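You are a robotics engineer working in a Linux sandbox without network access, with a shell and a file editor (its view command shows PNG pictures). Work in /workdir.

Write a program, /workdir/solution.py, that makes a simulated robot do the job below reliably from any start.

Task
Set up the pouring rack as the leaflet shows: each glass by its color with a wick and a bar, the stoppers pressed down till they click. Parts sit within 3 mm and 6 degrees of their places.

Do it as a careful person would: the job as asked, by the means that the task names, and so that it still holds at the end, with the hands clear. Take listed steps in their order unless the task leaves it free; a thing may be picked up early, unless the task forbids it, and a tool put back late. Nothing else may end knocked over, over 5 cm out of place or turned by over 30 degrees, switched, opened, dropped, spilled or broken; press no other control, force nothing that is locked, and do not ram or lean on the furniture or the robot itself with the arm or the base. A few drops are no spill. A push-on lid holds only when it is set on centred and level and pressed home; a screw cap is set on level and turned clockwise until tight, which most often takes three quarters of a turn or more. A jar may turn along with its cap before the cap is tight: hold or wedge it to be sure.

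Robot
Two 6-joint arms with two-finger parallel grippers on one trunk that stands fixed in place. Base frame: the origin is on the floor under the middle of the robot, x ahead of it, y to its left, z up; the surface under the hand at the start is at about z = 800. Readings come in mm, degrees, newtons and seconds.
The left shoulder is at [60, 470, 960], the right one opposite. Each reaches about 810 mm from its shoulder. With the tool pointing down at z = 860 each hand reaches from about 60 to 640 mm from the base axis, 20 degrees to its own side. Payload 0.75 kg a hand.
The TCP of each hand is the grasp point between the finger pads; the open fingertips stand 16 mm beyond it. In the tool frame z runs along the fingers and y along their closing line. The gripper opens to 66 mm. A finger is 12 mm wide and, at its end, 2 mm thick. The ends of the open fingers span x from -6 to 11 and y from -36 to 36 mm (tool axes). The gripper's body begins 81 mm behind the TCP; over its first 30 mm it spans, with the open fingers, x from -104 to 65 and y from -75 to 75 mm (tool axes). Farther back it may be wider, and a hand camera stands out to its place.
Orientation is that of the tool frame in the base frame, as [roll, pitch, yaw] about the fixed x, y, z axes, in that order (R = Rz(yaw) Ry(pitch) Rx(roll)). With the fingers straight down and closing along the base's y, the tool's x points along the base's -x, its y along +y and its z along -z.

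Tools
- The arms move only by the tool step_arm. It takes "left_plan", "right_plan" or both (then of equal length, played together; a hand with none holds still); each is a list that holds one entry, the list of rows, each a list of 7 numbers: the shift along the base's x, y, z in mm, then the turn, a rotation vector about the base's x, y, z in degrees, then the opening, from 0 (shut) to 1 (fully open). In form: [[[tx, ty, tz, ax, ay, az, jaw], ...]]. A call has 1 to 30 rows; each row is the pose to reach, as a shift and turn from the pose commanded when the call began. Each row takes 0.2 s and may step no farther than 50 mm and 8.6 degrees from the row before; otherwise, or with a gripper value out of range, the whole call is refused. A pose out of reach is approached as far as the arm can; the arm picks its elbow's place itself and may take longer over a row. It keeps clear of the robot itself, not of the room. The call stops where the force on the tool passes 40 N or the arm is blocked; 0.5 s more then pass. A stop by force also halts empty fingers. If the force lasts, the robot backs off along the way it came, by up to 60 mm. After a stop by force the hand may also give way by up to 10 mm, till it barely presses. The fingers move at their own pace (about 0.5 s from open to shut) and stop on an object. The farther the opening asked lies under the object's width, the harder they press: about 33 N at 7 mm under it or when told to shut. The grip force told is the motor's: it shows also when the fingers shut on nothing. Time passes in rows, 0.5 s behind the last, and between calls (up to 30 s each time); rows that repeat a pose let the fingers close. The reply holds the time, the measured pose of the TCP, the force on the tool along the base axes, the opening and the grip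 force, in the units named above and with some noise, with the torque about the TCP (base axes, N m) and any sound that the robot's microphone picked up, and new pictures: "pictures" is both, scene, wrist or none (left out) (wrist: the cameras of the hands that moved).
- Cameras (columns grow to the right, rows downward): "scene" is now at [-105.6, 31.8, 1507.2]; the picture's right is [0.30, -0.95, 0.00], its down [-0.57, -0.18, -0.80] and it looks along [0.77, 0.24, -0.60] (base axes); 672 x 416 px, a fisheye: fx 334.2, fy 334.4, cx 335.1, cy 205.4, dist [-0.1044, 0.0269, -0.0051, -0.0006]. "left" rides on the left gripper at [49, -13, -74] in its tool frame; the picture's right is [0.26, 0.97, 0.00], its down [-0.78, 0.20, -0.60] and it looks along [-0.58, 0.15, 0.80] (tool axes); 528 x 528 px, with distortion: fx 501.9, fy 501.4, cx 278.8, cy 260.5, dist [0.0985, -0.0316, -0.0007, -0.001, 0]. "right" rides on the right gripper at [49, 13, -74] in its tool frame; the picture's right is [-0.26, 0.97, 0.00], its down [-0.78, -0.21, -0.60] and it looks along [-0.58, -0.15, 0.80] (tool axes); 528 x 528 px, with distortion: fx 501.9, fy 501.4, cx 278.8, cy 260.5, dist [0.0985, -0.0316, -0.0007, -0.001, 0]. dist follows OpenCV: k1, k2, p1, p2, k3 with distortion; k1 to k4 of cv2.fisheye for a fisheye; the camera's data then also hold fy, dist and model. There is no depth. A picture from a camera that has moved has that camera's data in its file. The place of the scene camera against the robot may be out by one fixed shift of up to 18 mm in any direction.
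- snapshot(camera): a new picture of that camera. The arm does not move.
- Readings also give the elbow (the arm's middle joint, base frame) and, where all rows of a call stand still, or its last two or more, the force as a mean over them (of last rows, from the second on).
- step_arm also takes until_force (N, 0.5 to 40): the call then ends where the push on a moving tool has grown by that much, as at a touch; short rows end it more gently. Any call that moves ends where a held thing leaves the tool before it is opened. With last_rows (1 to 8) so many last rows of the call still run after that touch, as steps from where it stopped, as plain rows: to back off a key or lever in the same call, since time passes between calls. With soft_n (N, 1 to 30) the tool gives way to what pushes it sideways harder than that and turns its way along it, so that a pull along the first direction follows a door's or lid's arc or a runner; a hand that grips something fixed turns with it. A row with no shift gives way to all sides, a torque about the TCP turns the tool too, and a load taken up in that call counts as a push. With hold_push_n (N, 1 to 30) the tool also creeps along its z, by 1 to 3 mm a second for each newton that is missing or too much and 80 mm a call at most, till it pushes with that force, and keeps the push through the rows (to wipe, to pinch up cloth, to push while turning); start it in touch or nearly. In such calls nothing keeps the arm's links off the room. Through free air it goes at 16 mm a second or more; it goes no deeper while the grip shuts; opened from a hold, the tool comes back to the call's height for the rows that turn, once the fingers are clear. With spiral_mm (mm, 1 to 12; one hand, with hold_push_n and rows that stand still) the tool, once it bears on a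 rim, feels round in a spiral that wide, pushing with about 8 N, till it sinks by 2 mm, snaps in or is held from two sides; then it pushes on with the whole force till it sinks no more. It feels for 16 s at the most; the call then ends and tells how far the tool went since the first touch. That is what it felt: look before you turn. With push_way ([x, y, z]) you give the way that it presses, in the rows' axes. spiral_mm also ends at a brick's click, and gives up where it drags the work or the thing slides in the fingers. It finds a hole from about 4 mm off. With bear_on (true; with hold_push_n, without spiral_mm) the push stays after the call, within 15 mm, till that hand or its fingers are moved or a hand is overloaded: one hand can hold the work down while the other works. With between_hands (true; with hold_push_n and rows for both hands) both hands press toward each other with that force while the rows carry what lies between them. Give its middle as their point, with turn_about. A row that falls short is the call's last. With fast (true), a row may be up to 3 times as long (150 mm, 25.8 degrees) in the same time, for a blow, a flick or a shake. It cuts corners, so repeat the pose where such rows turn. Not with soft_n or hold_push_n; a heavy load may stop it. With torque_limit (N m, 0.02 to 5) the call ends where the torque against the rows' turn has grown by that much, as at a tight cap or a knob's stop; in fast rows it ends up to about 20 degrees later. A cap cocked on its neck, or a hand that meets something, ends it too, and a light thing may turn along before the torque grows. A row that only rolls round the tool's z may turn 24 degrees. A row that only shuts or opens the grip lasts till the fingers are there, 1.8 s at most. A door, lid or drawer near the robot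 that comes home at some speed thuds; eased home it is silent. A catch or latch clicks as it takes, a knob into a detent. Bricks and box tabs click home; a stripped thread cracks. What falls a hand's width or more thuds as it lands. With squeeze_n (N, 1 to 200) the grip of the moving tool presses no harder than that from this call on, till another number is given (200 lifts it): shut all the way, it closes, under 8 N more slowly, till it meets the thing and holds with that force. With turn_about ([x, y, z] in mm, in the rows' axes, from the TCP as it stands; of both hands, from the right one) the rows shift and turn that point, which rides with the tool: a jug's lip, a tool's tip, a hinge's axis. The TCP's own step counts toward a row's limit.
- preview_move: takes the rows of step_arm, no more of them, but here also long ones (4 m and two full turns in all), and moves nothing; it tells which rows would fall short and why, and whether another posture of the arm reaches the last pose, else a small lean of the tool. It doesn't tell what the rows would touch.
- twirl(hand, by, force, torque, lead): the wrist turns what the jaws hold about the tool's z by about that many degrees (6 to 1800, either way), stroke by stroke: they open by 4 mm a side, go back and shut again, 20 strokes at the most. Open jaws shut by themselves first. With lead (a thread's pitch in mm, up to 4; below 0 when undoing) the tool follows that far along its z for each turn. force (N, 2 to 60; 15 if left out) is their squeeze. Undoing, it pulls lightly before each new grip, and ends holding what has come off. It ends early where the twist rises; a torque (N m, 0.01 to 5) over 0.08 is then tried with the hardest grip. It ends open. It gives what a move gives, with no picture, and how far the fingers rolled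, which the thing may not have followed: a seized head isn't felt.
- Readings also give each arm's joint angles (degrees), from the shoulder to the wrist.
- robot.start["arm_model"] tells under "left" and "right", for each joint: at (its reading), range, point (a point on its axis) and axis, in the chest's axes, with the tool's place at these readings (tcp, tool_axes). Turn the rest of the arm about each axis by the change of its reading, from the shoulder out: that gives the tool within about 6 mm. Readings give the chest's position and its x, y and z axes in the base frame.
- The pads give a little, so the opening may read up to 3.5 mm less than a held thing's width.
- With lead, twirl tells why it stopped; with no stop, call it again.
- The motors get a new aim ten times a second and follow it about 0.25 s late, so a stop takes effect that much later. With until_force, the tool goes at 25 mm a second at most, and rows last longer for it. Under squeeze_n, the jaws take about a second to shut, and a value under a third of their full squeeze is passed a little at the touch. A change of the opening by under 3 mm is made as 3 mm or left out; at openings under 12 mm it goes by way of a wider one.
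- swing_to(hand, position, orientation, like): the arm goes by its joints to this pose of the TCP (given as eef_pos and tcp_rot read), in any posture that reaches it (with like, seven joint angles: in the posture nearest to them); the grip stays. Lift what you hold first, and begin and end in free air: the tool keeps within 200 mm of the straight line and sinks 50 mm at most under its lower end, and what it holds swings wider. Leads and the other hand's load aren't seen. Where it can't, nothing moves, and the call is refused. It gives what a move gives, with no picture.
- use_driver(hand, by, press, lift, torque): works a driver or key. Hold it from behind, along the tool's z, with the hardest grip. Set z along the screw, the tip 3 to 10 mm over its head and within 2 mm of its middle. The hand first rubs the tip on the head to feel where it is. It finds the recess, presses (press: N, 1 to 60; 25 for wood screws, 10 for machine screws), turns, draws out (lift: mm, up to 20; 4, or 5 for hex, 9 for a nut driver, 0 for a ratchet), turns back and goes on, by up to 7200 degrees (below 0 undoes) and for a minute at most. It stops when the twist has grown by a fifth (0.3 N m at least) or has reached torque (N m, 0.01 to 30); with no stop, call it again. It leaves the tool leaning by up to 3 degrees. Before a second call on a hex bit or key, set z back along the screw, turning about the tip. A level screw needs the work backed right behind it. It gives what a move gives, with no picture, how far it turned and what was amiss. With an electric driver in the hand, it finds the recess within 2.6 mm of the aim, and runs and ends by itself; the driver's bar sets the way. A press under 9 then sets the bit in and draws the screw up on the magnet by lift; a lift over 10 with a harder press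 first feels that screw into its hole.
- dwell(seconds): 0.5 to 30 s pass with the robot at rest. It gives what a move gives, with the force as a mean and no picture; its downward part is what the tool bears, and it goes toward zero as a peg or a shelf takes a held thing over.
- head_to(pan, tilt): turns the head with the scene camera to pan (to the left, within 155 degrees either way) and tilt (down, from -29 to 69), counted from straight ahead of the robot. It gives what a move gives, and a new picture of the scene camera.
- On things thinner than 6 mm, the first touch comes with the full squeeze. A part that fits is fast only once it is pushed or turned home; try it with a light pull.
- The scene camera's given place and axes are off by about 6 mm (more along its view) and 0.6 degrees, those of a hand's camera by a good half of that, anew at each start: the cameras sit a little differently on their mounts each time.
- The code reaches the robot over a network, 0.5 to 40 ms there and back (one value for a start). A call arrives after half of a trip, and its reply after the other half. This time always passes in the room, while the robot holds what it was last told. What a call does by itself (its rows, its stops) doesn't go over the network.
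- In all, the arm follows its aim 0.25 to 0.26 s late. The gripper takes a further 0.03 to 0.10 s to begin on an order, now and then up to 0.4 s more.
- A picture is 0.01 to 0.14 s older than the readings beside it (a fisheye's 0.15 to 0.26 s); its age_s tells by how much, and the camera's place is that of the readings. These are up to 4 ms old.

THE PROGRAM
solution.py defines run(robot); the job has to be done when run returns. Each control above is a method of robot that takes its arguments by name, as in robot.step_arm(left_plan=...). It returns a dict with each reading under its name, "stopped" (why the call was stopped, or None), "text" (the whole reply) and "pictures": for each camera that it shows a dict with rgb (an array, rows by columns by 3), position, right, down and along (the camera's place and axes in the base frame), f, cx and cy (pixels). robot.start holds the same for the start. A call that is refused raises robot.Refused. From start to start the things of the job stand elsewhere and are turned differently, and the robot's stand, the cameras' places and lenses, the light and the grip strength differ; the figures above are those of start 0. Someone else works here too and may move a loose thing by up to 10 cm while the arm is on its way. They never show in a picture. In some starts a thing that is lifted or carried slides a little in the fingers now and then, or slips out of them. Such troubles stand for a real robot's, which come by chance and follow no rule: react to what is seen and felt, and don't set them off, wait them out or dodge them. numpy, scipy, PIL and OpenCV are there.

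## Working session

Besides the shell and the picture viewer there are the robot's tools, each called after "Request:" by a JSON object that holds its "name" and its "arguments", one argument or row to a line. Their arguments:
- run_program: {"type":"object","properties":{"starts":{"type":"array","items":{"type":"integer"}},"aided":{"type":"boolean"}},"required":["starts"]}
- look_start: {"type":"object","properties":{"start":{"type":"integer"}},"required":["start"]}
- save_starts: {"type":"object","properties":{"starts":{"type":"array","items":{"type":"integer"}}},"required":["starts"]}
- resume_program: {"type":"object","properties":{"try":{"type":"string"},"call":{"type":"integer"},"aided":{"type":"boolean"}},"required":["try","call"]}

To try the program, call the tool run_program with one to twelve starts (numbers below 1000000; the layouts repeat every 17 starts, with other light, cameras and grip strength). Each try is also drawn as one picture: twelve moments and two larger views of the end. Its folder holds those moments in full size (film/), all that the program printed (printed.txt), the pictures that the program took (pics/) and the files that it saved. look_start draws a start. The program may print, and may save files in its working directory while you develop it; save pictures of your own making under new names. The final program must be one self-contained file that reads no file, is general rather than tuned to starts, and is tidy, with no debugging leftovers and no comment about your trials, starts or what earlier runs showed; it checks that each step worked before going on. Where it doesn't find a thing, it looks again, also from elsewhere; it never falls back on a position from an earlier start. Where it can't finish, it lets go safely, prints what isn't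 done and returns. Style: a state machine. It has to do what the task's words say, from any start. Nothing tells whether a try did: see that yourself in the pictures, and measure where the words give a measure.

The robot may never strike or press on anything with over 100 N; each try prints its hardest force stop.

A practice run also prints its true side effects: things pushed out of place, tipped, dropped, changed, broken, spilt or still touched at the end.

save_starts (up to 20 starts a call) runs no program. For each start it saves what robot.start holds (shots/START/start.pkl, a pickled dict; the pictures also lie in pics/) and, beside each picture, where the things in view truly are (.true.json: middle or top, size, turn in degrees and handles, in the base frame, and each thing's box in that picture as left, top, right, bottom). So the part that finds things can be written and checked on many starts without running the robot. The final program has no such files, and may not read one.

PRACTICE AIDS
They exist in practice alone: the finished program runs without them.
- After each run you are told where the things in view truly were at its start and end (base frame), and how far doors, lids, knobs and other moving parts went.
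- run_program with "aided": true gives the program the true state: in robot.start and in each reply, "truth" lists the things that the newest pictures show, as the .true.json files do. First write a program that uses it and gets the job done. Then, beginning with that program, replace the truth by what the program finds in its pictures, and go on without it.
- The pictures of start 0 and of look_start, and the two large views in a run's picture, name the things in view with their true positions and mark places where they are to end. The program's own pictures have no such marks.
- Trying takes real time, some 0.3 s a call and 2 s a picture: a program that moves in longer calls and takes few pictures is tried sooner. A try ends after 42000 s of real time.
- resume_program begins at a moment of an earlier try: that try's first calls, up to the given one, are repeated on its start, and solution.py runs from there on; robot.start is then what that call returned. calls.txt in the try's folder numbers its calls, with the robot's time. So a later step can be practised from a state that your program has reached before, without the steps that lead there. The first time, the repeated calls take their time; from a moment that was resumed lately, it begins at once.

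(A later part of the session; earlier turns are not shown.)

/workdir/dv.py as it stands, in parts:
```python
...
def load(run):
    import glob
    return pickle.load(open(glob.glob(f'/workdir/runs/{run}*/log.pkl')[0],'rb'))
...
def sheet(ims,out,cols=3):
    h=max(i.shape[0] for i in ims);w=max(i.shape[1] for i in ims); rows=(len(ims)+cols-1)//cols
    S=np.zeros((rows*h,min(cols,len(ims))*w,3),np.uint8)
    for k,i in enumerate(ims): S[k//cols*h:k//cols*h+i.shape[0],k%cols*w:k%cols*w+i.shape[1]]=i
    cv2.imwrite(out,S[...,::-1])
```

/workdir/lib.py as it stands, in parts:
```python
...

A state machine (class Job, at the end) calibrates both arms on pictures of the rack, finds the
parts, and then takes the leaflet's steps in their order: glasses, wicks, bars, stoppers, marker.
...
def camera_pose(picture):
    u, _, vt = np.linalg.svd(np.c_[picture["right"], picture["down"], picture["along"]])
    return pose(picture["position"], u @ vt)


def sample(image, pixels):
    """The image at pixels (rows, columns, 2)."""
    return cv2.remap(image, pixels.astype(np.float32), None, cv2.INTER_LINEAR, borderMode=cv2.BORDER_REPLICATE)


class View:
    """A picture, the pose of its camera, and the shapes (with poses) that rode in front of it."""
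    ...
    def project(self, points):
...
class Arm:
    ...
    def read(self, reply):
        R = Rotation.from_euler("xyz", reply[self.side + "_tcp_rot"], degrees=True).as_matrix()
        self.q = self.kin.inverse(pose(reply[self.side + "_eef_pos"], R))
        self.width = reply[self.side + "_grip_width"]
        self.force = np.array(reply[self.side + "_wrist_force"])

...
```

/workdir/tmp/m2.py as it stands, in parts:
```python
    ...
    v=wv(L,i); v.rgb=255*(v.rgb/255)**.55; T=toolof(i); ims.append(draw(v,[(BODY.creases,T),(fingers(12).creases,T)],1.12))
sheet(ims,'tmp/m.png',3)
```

```bash
cd /workdir && head -c 9000 tmp/truth_all.txt; ls shots/0 shots/0/pics; python3 -c "
import json
d=json.load(open('shots/0/pics/000_scene.true.json'))
print(json.dumps(d)[:2500])"
```

```text
start 0
    pink votive glass [501.0, 218.0, 841.0] [50.0, 50.0, 65.0] -75.0 0 [808.0, 873.0]
    pouring rack [412.0, 20.0, 814.0] [190.0, 190.0, 28.0] -94.0 0 [800.0, 828.0]
    purple votive glass [501.0, 365.0, 841.0] [50.0, 50.0, 65.0] -116.0 0 [808.0, 873.0]
    scent marker [411.0, -228.0, 857.0] [34.0, 12.0, 99.0] 51.0 0 [808.0, 907.0]
    teal votive glass [503.0, 462.0, 841.0] [50.0, 50.0, 65.0] 114.0 0 [808.0, 873.0]
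    votive wick [372.0, 366.0, 857.0] [20.0, 20.0, 99.0] -89.0 0 [808.0, 907.0]
    votive wick [373.0, 288.0, 857.0] [20.0, 20.0, 99.0] -89.0 0 [808.0, 907.0]
    votive wick [374.0, 210.0, 857.0] [20.0, 20.0, 99.0] -89.0 0 [808.0, 907.0]
    wick bar [448.0, -131.0, 811.0] [68.0, 16.0, 12.0] -94.0 6 [801.0, 821.0]
    wick bar [475.0, -205.0, 814.0] [68.0, 16.0, 12.0] 0.0 0 [808.0, 820.0]
    wick bar [489.0, -362.0, 814.0] [68.0, 16.0, 12.0] -18.0 0 [808.0, 820.0]
    wick bar [530.0, -283.0, 814.0] [68.0, 16.0, 12.0] -95.0 0 [808.0, 820.0]
    wick stopper [316.0, -324.0, 807.0] [16.0, 16.0, 15.0] -59.0 0 [800.0, 815.0]
    wick stopper [362.0, -270.0, 815.0] [16.0, 16.0, 15.0] -132.0 0 [808.0, 823.0]
    wick stopper [394.0, -164.0, 815.0] [16.0, 16.0, 15.0] 47.0 0 [808.0, 823.0]
    yellow votive glass [468.0, 289.0, 841.0] [50.0, 50.0, 65.0] -89.0 0 [808.0, 873.0]
start 1
    pink votive glass [443.0, 85.0, 841.0] [50.0, 50.0, 65.0] 18.0 0 [808.0, 873.0]
    pouring rack [350.0, -74.0, 814.0] [190.0, 190.0, 28.0] -92.0 0 [800.0, 828.0]
    purple votive glass [391.0, 257.0, 841.0] [50.0, 50.0, 65.0] 107.0 0 [808.0, 873.0]
    scent marker [400.0, -531.0, 857.0] [34.0, 12.0, 99.0] -180.0 0 [808.0, 907.0]
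    teal votive glass [454.0, 350.0, 841.0] [50.0, 50.0, 65.0] -122.0 0 [808.0, 873.0]
    votive wick [317.0, 240.0, 857.0] [20.0, 20.0, 99.0] -90.0 0 [808.0, 907.0]
    votive wick [317.0, 318.0, 857.0] [20.0, 20.0, 99.0] -90.0 0 [808.0, 907.0]
    votive wick [318.0, 84.0, 857.0] [20.0, 20.0, 99.0] -90.0 0 [808.0, 907.0]
    votive wick [318.0, 162.0, 857.0] [20.0, 20.0, 99.0] -90.0 0 [808.0, 907.0]
    wick bar [399.0, -262.0, 814.0] [68.0, 16.0, 12.0] 11.0 0 [808.0, 820.0]
    wick bar [444.0, -456.0, 814.0] [68.0, 16.0, 12.0] 165.0 0 [808.0, 820.0]
    wick bar [470.0, -369.0, 814.0] [68.0, 16.0, 12.0] 92.0 0 [808.0, 820.0]
    wick bar [481.0, -285.0, 811.0] [68.0, 16.0, 12.0] -79.0 8 [800.0, 821.0]
    wick stopper [277.0, -360.0, 815.0] [16.0, 16.0, 15.0] -134.0 0 [808.0, 823.0]
    wick stopper [365.0, -201.0, 807.0] [16.0, 16.0, 15.0] 130.0 0 [800.0, 815.0]
    yellow votive glass [413.0, 162.0, 841.0] [50.0, 50.0, 65.0] -90.0 0 [808.0, 873.0]
start 2
    pink votive glass [430.0, 205.0, 841.0] [50.0, 50.0, 65.0] -84.0 0 [808.0, 873.0]
    pouring rack [367.0, 32.0, 814.0] [190.0, 190.0, 28.0] -89.0 0 [800.0, 828.0]
    purple votive glass [442.0, 366.0, 841.0] [50.0, 50.0, 65.0] 30.0 0 [808.0, 873.0]
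    scent marker [373.0, -248.0, 857.0] [34.0, 12.0, 99.0] 37.0 0 [808.0, 907.0]
    teal votive glass [432.0, 478.0, 841.0] [50.0, 50.0, 65.0] -38.0 0 [808.0, 873.0]
    votive wick [310.0, 427.0, 857.0] [20.0, 20.0, 99.0] -84.0 0 [808.0, 907.0]
    votive wick [318.0, 350.0, 857.0] [20.0, 20.0, 99.0] -84.0 0 [808.0, 907.0]
    votive wick [327.0, 272.0, 857.0] [20.0, 20.0, 99.0] -84.0 0 [808.0, 907.0]
    votive wick [335.0, 195.0, 857.0] [20.0, 20.0, 99.0] -84.0 0 [808.0, 907.0]
    wick bar [386.0, -128.0, 814.0] [68.0, 16.0, 12.0] -1.0 0 [808.0, 820.0]
    wick bar [395.0, -306.0, 814.0] [68.0, 16.0, 12.0] -7.0 0 [808.0, 820.0]
    wick bar [420.0, -384.0, 814.0] [68.0, 16.0, 12.0] 8.0 0 [808.0, 820.0]
    wick bar [435.0, -223.0, 814.0] [68.0, 16.0, 12.0] -83.0 0 [808.0, 820.0]
    wick stopper [275.0, -246.0, 815.0] [16.0, 16.0, 15.0] -119.0 0 [808.0, 823.0]
    wick stopper [324.0, -206.0, 815.0] [16.0, 16.0, 15.0] 18.0 0 [808.0, 823.0]
    yellow votive glass [421.0, 283.0, 841.0] [50.0, 50.0, 65.0] -84.0 0 [808.0, 873.0]
start 3
    pink votive glass [480.0, 199.0, 841.0] [50.0, 50.0, 65.0] 107.0 0 [808.0, 873.0]
    pouring rack [374.0, 25.0, 814.0] [190.0, 190.0, 28.0] -87.0 0 [800.0, 828.0]
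    purple votive glass [452.0, 362.0, 841.0] [50.0, 50.0, 65.0] -91.0 0 [808.0, 873.0]
    scent marker [352.0, -158.0, 857.0] [34.0, 12.0, 99.0] 132.0 0 [808.0, 907.0]
    teal votive glass [449.0, 442.0, 841.0] [50.0, 50.0, 65.0] 109.0 0 [808.0, 873.0]
    votive wick [323.0, 426.0, 857.0] [20.0, 20.0, 99.0] -88.0 0 [808.0, 907.0]
    votive wick [326.0, 348.0, 857.0] [20.0, 20.0, 99.0] -88.0 0 [808.0, 907.0]
    votive wick [329.0, 271.0, 857.0] [20.0, 20.0, 99.0] -88.0 0 [808.0, 907.0]
    votive wick [333.0, 193.0, 857.0] [20.0, 20.0, 99.0] -88.0 0 [808.0, 907.0]
    wick bar [418.0, -123.0, 811.0] [68.0, 16.0, 12.0] 124.0 9 [800.0, 822.0]
    wick bar [425.0, -265.0, 814.0] [68.0, 16.0, 12.0] 0.0 0 [808.0, 820.0]
    wick bar [425.0, -205.0, 814.0] [68.0, 16.0, 12.0] 0.0 0 [808.0, 820.0]
    wick bar [453.0, -343.0, 814.0] [68.0, 16.0, 12.0] -168.0 0 [808.0, 820.0]
    wick stopper [289.0, -200.0, 815.0] [16.0, 16.0, 15.0] 86.0 0 [808.0, 823.0]
    wick stopper [322.0, -116.0, 815.0] [16.0, 16.0, 15.0] -90.0 0 [808.0, 823.0]
    yellow votive glass [424.0, 275.0, 841.0] [50.0, 50.0, 65.0] -88.0 0 [808.0, 873.0]
start 4
    bar board [430.0, -420.0, 810.0] [320.0, 205.0, 20.0] -90.0 0 [800.0, 820.0]
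    glass board [412.0, 162.0, 804.0] [320.0, 205.0, 8.0] -87.0 0 [800.0, 808.0]
    pink votive glass [491.0, 39.0, 841.0] [50.0, 50.0, 65.0] -77.0 0 [808.0, 873.0]
    pouring rack [430.0, -130.0, 814.0] [190.0, 190.0, 28.0] -90.0 0 [800.0, 828.0]
    purple votive glass [451.0, 220.0, 841.0] [50.0, 50.0, 65.0] -106.0 0 [808.0, 873.0]
    scent marker [389.0, -431.0, 857.0] [34.0, 12.0, 99.0] -38.0 0 [808.0, 907.0]
    teal votive glass [502.0, 310.0, 841.0] [50.0, 50.0, 65.0] 89.0 0 [808.0, 873.0]
    votive wick [357.0, 277.0, 857.0] [20.0, 20.0, 99.0] -87.0 0 [808.0, 907.0]
    votive wick [361.0, 199.0, 857.0] [20.0, 20.0, 99.0] -87.0 0 [808.0, 907.0]
    votive wick [364.0, 121.0, 857.0] [20.0, 20.0, 99.0] -87.0 0 [808.0, 907.0]
    votive wick [368.0, 43.0, 857.0] [20.0, 20.0, 99.0] -87.0 0 [808.0, 907.0]
    wick bar [474.0, -272.0, 811.0] [68.0, 16.0, 12.0] -52.0 9 [800.0, 822.0]
    wick bar [475.0, -475.0, 814.0] [68.0, 16.0, 12.0] 0.0 0 [808.0, 820.0]
    wick bar [475.0, -355.0, 814.0] [68.0, 16.0, 12.0] 0.0 0 [808.0, 820.0]
    wick bar [511.0, -424.0, 814.0] [68.0, 16.0, 12.0] 137.0 0 [808.0, 820.0]
    yellow votive glass [459.0, 126.0, 841.0] [50.0, 50.0, 65.0] -87.0 0 [808.0, 873.0]
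start 5
    pink votive glass [513.0, 178.0, 841.0] [50.0, 50.0, 65.0] -47.0 0 [808.0, 873.0]
    pouring rack [430.0, 20.0, 814.0] [190.0, 190.0, 28.0] -90.0 0 [800.0, 828.0]
    purple votive glass [470.0, 354.0, 841.0] [50.0, 50.0, 65.0] -87.0 0 [808.0, 873.0]
    scent marker [484.0, -106.0, 849.0] [34.0, 12.0, 99.0] 124.0 0 [800.0, 899.0]
    teal votive glass [486.0, 448.0, 841.0] [50.0, 50.0, 65.0] -152.0 0 [808.0, 873.0]
    votive wick [371.0, 427.0, 857.0] [20.0, 20.0, 99.0] -87.0 0 [808.0, 907.0]
    votive wick [375.0, 349.0, 857.0] [20.0, 20.0, 99.0] -87.0 0 [808.0, 907.0]
    votive wick [380.0, 271.0, 857.0] [20.0, 20.0, 99.0] -87.0 0 [808.0, 907.0]
    votive wick [384.0, 193.0, 857.0] [20.0, 20.0, 99.0] -87.0 0 [808.0, 907.0]
    wick bar [454.0, -221.0, 814.0] [68.0, 16.0, 12.0] -172.0 0 [808.0, 820.0]
    wick bar [460.0, -175.0, 814.0] [68.0, 16.0, 12.0] -9.0 0 [808.0, 820.0]
    wick bar [474.0, -367.0, 814.0] [68.0, 16.0, 12.0] 163.0 0 [808.0, 820.0]
    wick bar [479.0, -292.0, 814.0] [68.0, 16.0, 12.0] -3.0 0 [808.0, 820.0]
    wick stopper [329.0, -101.0, 807.0] [16.0, 16.0, 15.0] 36.0 0 [800.0, 815.0]
    wick stopper [335.0, -226.0, 815.0] [16.0, 16.0, 15.0] 131.0 0 [808.0, 823.0]
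    yellow votive glass [461.0, 280.0, 841.0] [50.0, 50.0, 65.0] 151.0 0 [808.0, 873.0]
start 6
    pink votive glass [481.0, 104.0, 841.0] [50.0, 50.0, 65.0] 177.0 0 [808.0, 873.0]
    pouring rack [420.0, -74.0, 814.0] [190.0, 190.0, 28.0] 7.0 0 [800.0, 828.0]
    purple votive glass [452.0, 261.0, 841.0] [50.0, 50.0, 65.0] -88.0 0 [808.0, 873.0]
    scent marker [329.0, -327.0, 857.0] [34.0, 12.0, 99.0] 64.0 0 [808.0, 907.0]
    teal votive glass [495.0, 348.0, 841.0] [50.0, 50.0, 65.0] 151.0 0 [808.0, 873.0]
    votive wick [354.0, 335.0, 857.0] [20.0, 20.0, 99.0] -88.0 0 [808.0, 907.0]
    votive wick [357.0, 257.0, 857.0] [20.0, 20.0, 99.0] -88.0 0 [808.0, 907.0]
    votive wick [360.0, 180.0, 857.0] [20.0, 20.0, 99.0] -88.0 0 [808.0, 907.0]
    votive wick [364.0, 102.0, 857.0] [20.0, 20.0, 99.0] -88.0 0 [808.0, 907.0]
    wick bar [424.0, -431.0, 814.0] [68.0, 16.0, 12.0] -118.0 0 [808.0, 820.0]
    wick bar [472.0, -356.0, 814.0] [68.0, 16.0, 12.0] -1.0 0 [808.0, 820.0]
    wick bar [487.0, -212.0, 814.0] [68.0, 16.0, 12.0] -10.0 0 [808.0, 820.0]
    wick bar [509.0, -312.0, 811.0] [68.0, 16.0, 12.0] -167.0 6 [801.0, 821.0]
    wick stopper [305.0, -241.0, 807.0] [16.0, 16.0, 15.0] shots/0:
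pics
start.pkl

shots/0/pics:
000_left.json
000_left.png
000_left.true.json
000_right.json
000_right.png
000_right.true.json
000_scene.json
000_scene.png
000_scene.true.json
{"time_s": 0.0, "things": [{"name": "pouring rack", "centre": [412.0, 20.0, 814.0], "size": [190.0, 190.0, 28.0], "yaw": -94.0, "tilt": 0, "foot_top_z": [800.0, 828.0], "box": [355, 270, 444, 354]}, {"name": "pink votive glass", "centre": [501.0, 218.0, 841.0], "size": [50.0, 50.0, 65.0], "yaw": -75.0, "tilt": 0, "foot_top_z": [808.0, 873.0], "box": [334, 250, 347, 279]}, {"name": "wick bar", "centre": [448.0, -131.0, 811.0], "size": [68.0, 16.0, 12.0], "yaw": -94.0, "tilt": 6, "foot_top_z": [801.0, 821.0], "box": [444, 302, 470, 315]}, {"name": "teal votive glass", "centre": [503.0, 462.0, 841.0], "size": [50.0, 50.0, 65.0], "yaw": 114.0, "tilt": 0, "foot_top_z": [808.0, 873.0], "box": [250, 233, 268, 259]}, {"name": "votive wick", "centre": [372.0, 366.0, 857.0], "size": [20.0, 20.0, 99.0], "yaw": -89.0, "tilt": 0, "foot_top_z": [808.0, 907.0], "box": [266, 269, 275, 297]}, {"name": "wick bar", "centre": [475.0, -205.0, 814.0], "size": [68.0, 16.0, 12.0], "yaw": 0.0, "tilt": 0, "foot_top_z": [808.0, 820.0], "box": [479, 293, 487, 316]}, {"name": "yellow votive glass", "centre": [468.0, 289.0, 841.0], "size": [50.0, 50.0, 65.0], "yaw": -89.0, "tilt": 0, "foot_top_z": [808.0, 873.0], "box": [300, 253, 319, 281]}, {"name": "votive wick", "centre": [373.0, 288.0, 857.0], "size": [20.0, 20.0, 99.0], "yaw": -89.0, "tilt": 0, "foot_top_z": [808.0, 907.0], "box": [294, 277, 302, 304]}, {"name": "wick bar", "centre": [530.0, -283.0, 814.0], "size": [68.0, 16.0, 12.0], "yaw": -95.0, "tilt": 0, "foot_top_z": [808.0, 820.0]}, {"name": "purple votive glass", "centre": [501.0, 365.0, 841.0], "size": [50.0, 50.0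, 65.0], "yaw": -116.0, "tilt": 0, "foot_top_z": [808.0, 873.0], "box": [279, 239, 299, 267]}, {"name": "votive wick", "centre": [374.0, 210.0, 857.0], "size": [20.0, 20.0, 99.0], "yaw": -89.0, "tilt": 0, "foot_top_z": [808.0, 907.0]}, {"name": "wick bar", "centre": [489.0, -362.0, 814.0], "size": [68.0, 16.0, 12.0], "yaw": -18.0, "tilt": 0, "foot_top_z": [808.0, 820.0], "box": [524, 296, 533, 317]}, {"name": "scent marker", "centre": [411.0, -228.0, 857.0], "size": [34.0, 12.0, 99.0], "yaw": 51.0, "tilt": 0, "foot_top_z": [808.0, 907.0], "box": [487, 300, 508, 326]}, {"name": "wick stopper", "centre": [394.0, -164.0, 815.0], "size": [16.0, 16.0, 15.0], "yaw": 47.0, "tilt": 0, "foot_top_z": [808.0, 823.0]}, {"name": "wick stopper", "centre": [362.0, -270.0, 815.0], "size": [16.0, 16.0, 15.0], "yaw": -132.0, "tilt": 0, "foot_top_z": [808.0, 823.0], "box": [500, 3
```

View /workdir/start0/pics/000_scene.png

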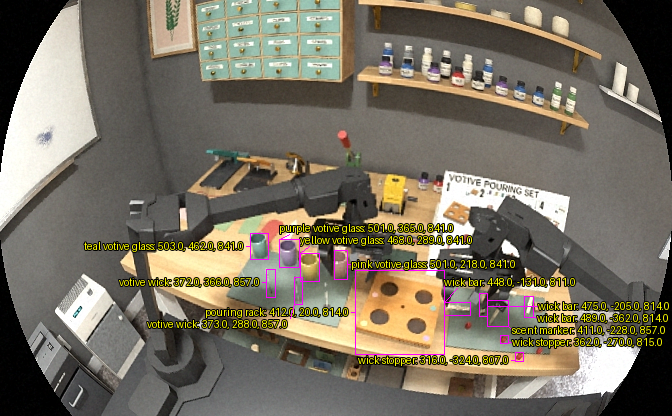

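```bash
cd /workdir && cat > tmp/h1.py <<'E'
import sys; sys.path.insert(0,'/workdir')
from dv import *
ims=[]
for s in map(int,sys.argv[1].split(',')):
    L=load(f'{13 if s<9 else 14:03d}_start{s}' if 0 else f'{13 if s<9 else 14:03d}_start{s}/../{13 if s<9 else 14:03d}_start{s}/')
    p=L[3][2]['pictures']['scene']; v=View(p,camera_pose(p))
    xs=np.arange(700,200,-1.6); ys=np.arange(620,-620,-1.6)
    G=np.stack(np.meshgrid(xs,ys,808.,indexing='ij'),-1)[:,:,0]
    im=sample(p['rgb'],v.project(G)); cv2.putText(im,str(s),(4,14),0,.5,(255,255,0),1); ims.append(im)
sheet(ims,'tmp/m.png',2)
E
python3 tmp/h1.py 0,4,5,6,7,13,14,16; sed -n '/start 6/,$p' tmp/truth_all.txt | cut -c5-75 | grep -v "votive wick" | awk '{print}' | sed 's/\.0//g; s/\[50, 50, 65\]//; s/\[68, 16, 12\]//; s/\[16, 16, 15\]//; s/votive //' | cut -c1-46 | paste -sd'|' | sed 's/|t /\n/g' | cut -c1-800 | head -5
```

```text
t 6|pink glass [481, 104, 841]  177 0 [808|pouring rack [420, -74, 814] [190, 190, 28] 7 |purple glass [452, 261, 841]  -88 0 [8|scent marker [329, -327, 857] [34, 12, 99] 64 |teal glass [495, 348, 841]  151 0 [808|wick bar [424, -431, 814]  -118 0 [808, 820|wick bar [472, -356, 814]  -1 0 [808, 820|wick bar [487, -212, 814]  -10 0 [808, 820.|wick bar [509, -312, 811]  -167 6 [801, 821|wick stopper [305, -241, 807]  -147 90 [797|wick stopper [343, -280, 815]  42 0 [808, 8|yellow glass [455, 183, 841]  -88 0 [8
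7|pink glass [519, 66, 841]  165 0 [808.|pouring rack [435, -131, 814] [190, 190, 28] -|purple glass [460, 246, 841]  -84 0 [8|scent marker [414, -549, 857] [34, 12, 99] -12|teal glass [436, 325, 841]  56 0 [808.|wick bar [457, -440, 814]  73 0 [808, 820|wick bar [475, -355, 814]  0 0 [808, 820]|wick bar [475, -295, 814]  0 0 [808, 820]|wick bar [533, -515, 811]  -77 10 [800, 822|wick stopper [357, -248, 807]  -169 90 [797|wick stopper [399, -361, 815]  57 0 [808, 8|yellow glass [456, 147, 841]  170 0 [8
8|pink glass [430, 122, 841]  -93 0 [808|pouring rack [393, -27, 814] [190, 190, 28] -8|purple glass [413, 297, 841]  -94 0 [8|scent marker [461, -420, 857] [34, 12, 99] 55 |teal glass [412, 431, 838]  -149 20 [7|wick bar [408, -255, 814]  3 0 [808, 820]|wick bar [411, -315, 814]  3 0 [808, 820]|wick bar [414, -375, 814]  3 0 [808, 820]|wick bar [430, -183, 814]  -52 0 [808, 820.|wick stopper [335, -326, 815]  -43 0 [808, |wick stopper [342, -178, 815]  -90 0 [808, |yellow glass [386, 230, 841]  -93 0 [8
9|pink glass [507, 65, 841]  -61 0 [808.|pouring rack [429, -88, 814] [190, 190, 28] -8|purple glass [491, 288, 841]  168 0 [8|scent marker [523, -244, 857] [34, 12, 99] 156|teal glass [479, 373, 841]  31 0 [808.|wick bar [452, -243, 814]  19 0 [808, 820|wick bar [475, -365, 814]  0 0 [808, 820]|wick bar [475, -305, 814]  0 0 [808, 820]|wick bar [486, -437, 814]  -167 0 [808, 820|wick stopper [357, -282, 815]  -81 0 [808, |wick stopper [403, -304, 815]  -67 0 [808, |yellow glass [445, 179, 841]  87 0 [80
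10|bar board [430, -320, 810] [320, 205, 20] -90 |pink glass [433, 167, 841]  -102 0 [80|pouring rack [434, -18, 814] [190, 190, 28] -8|purple glass [464, 327, 841]  -94 0 [8|scent marker [446, -185, 857] [34, 12, 99] -96|teal glass [517, 414, 841]  -154 0 [80|wick bar [475, -315, 814]  0 0 [808, 820]|wick bar [475, -255, 814]  0 0 [808, 820]|wick bar [511, -365, 814]  -31 0 [808, 820.|wick bar [515, -202, 814]  -125 0 [808, 820|wick stopper [391, -245, 815]  42 0 [808, 8|yellow glass [489, 257, 841]  -12 0 [8Traceback (most recent call last):
  File "/workdir/tmp/h1.py", line 5, in <module>
    L=load(f'{13 if s<9 else 14:03d}_start{s}' if 0 else f'{13 if s<9 else 14:03d}_start{s}/../{13 if s<9 else 14:03d}_start{s}/')
  File "/workdir/dv.py", line 8, in load
    return pickle.load(open(glob.glob(f'/workdir/runs/{run}*/log.pkl')[0],'rb'))
                            ~~~~~~~~~~~~~~~~~~~~~~~~~~~~~~~~~~~~~~~~~~^^^
IndexError: list index out of range
```

View /workdir/tmp/m.png

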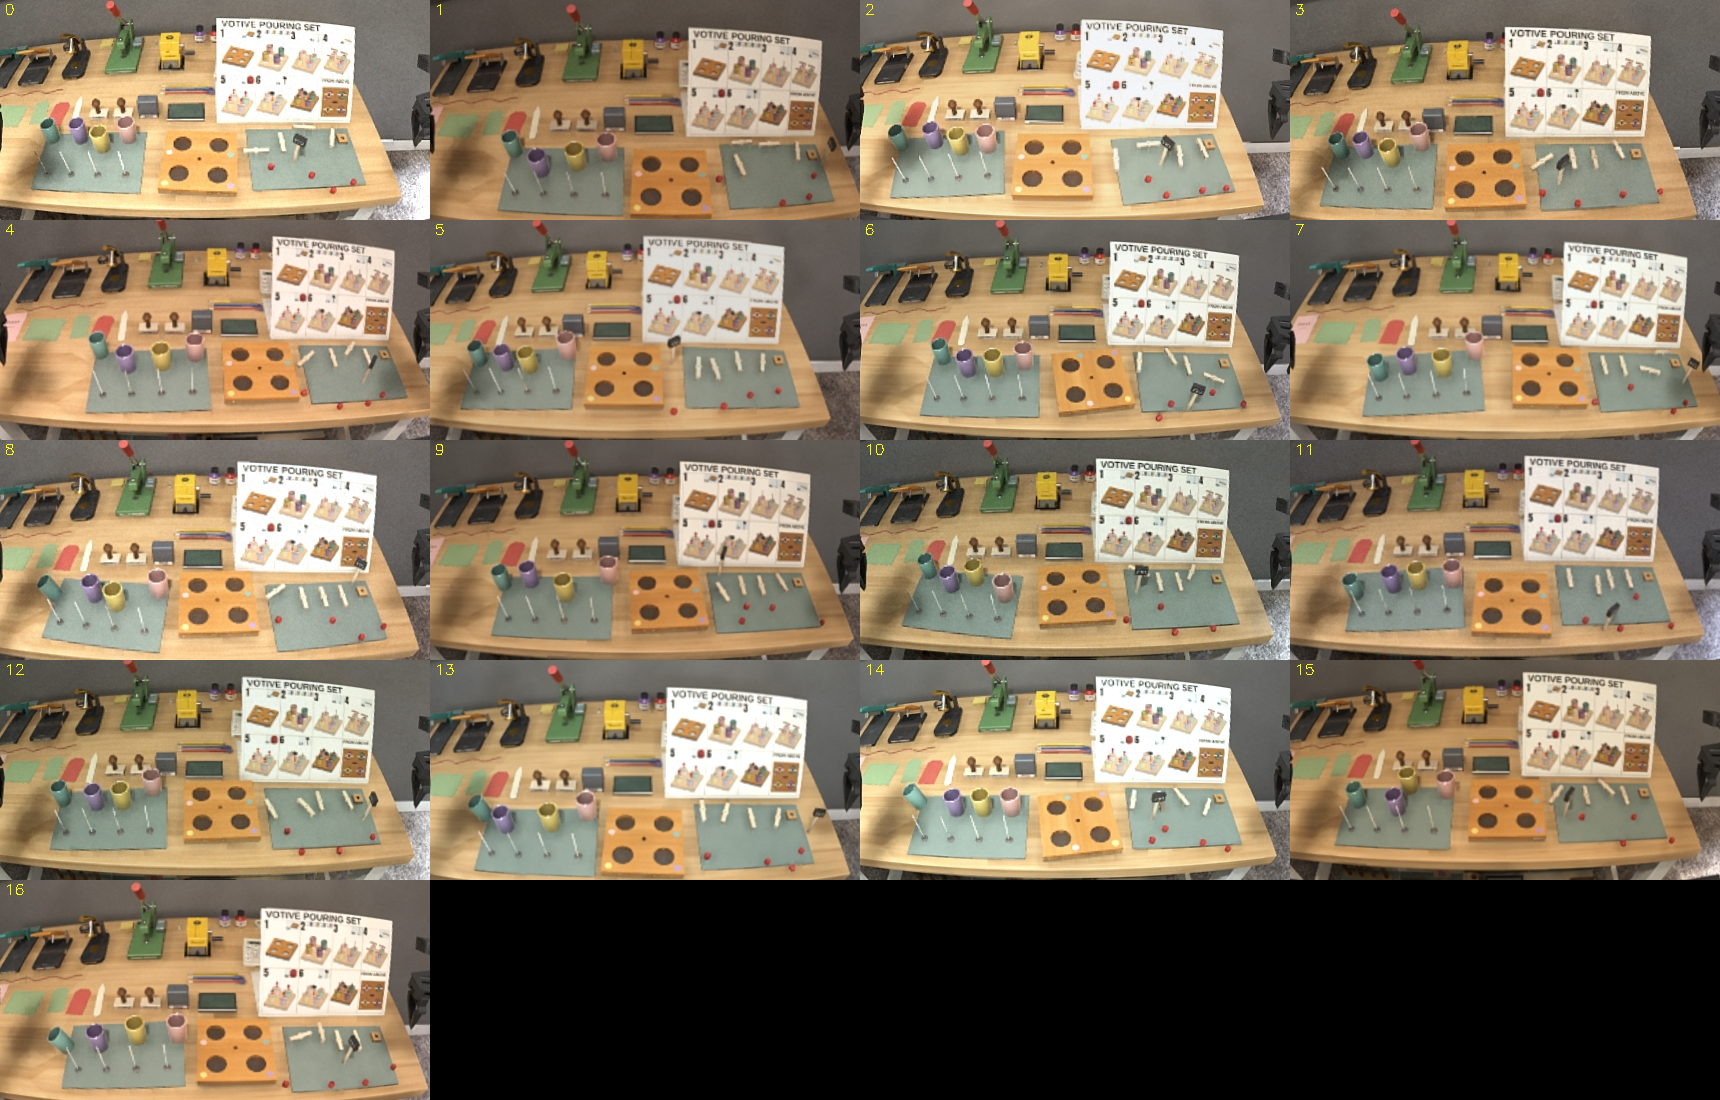

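```bash
cd /workdir && ls runs | tr '\n' ' '; ls runs/013_start0; python3 - <<'E'
import re
s=open('dv.py').read()
s=s.replace("""    return pickle.load(open(glob.glob(f'/workdir/runs/{run}*/log.pkl')[0],'rb'))""","""    return pickle.load(open((glob.glob(f'/workdir/runs/{run}/log.pkl')+glob.glob(f'/workdir/runs/{run}*/log.pkl'))[0],'rb'))
def head(s):
    import glob
    return load(glob.glob(f'/workdir/runs/01[34]_start{s}')[0].split('/')[-1])""")
open('dv.py','w').write(s)
E
sed -i 's/^    L=load(.*/    L=head(s)/' tmp/h1.py; python3 tmp/h1.py 0,4,5,6,7,13,14,16
```

```text
002_start1 003_start0 004_start0 005_start15 006_start15 007_start15 008_start15 009_start0 010_start13 011_start13 012_start13 013_start0 013_start1 013_start2 013_start3 013_start4 013_start5 013_start6 013_start7 013_start8 014_start10 014_start11 014_start12 014_start13 014_start14 014_start15 014_start16 014_start9 calls.txt
film
film.png
log.pkl
pics
printed.txt
solution.py
```

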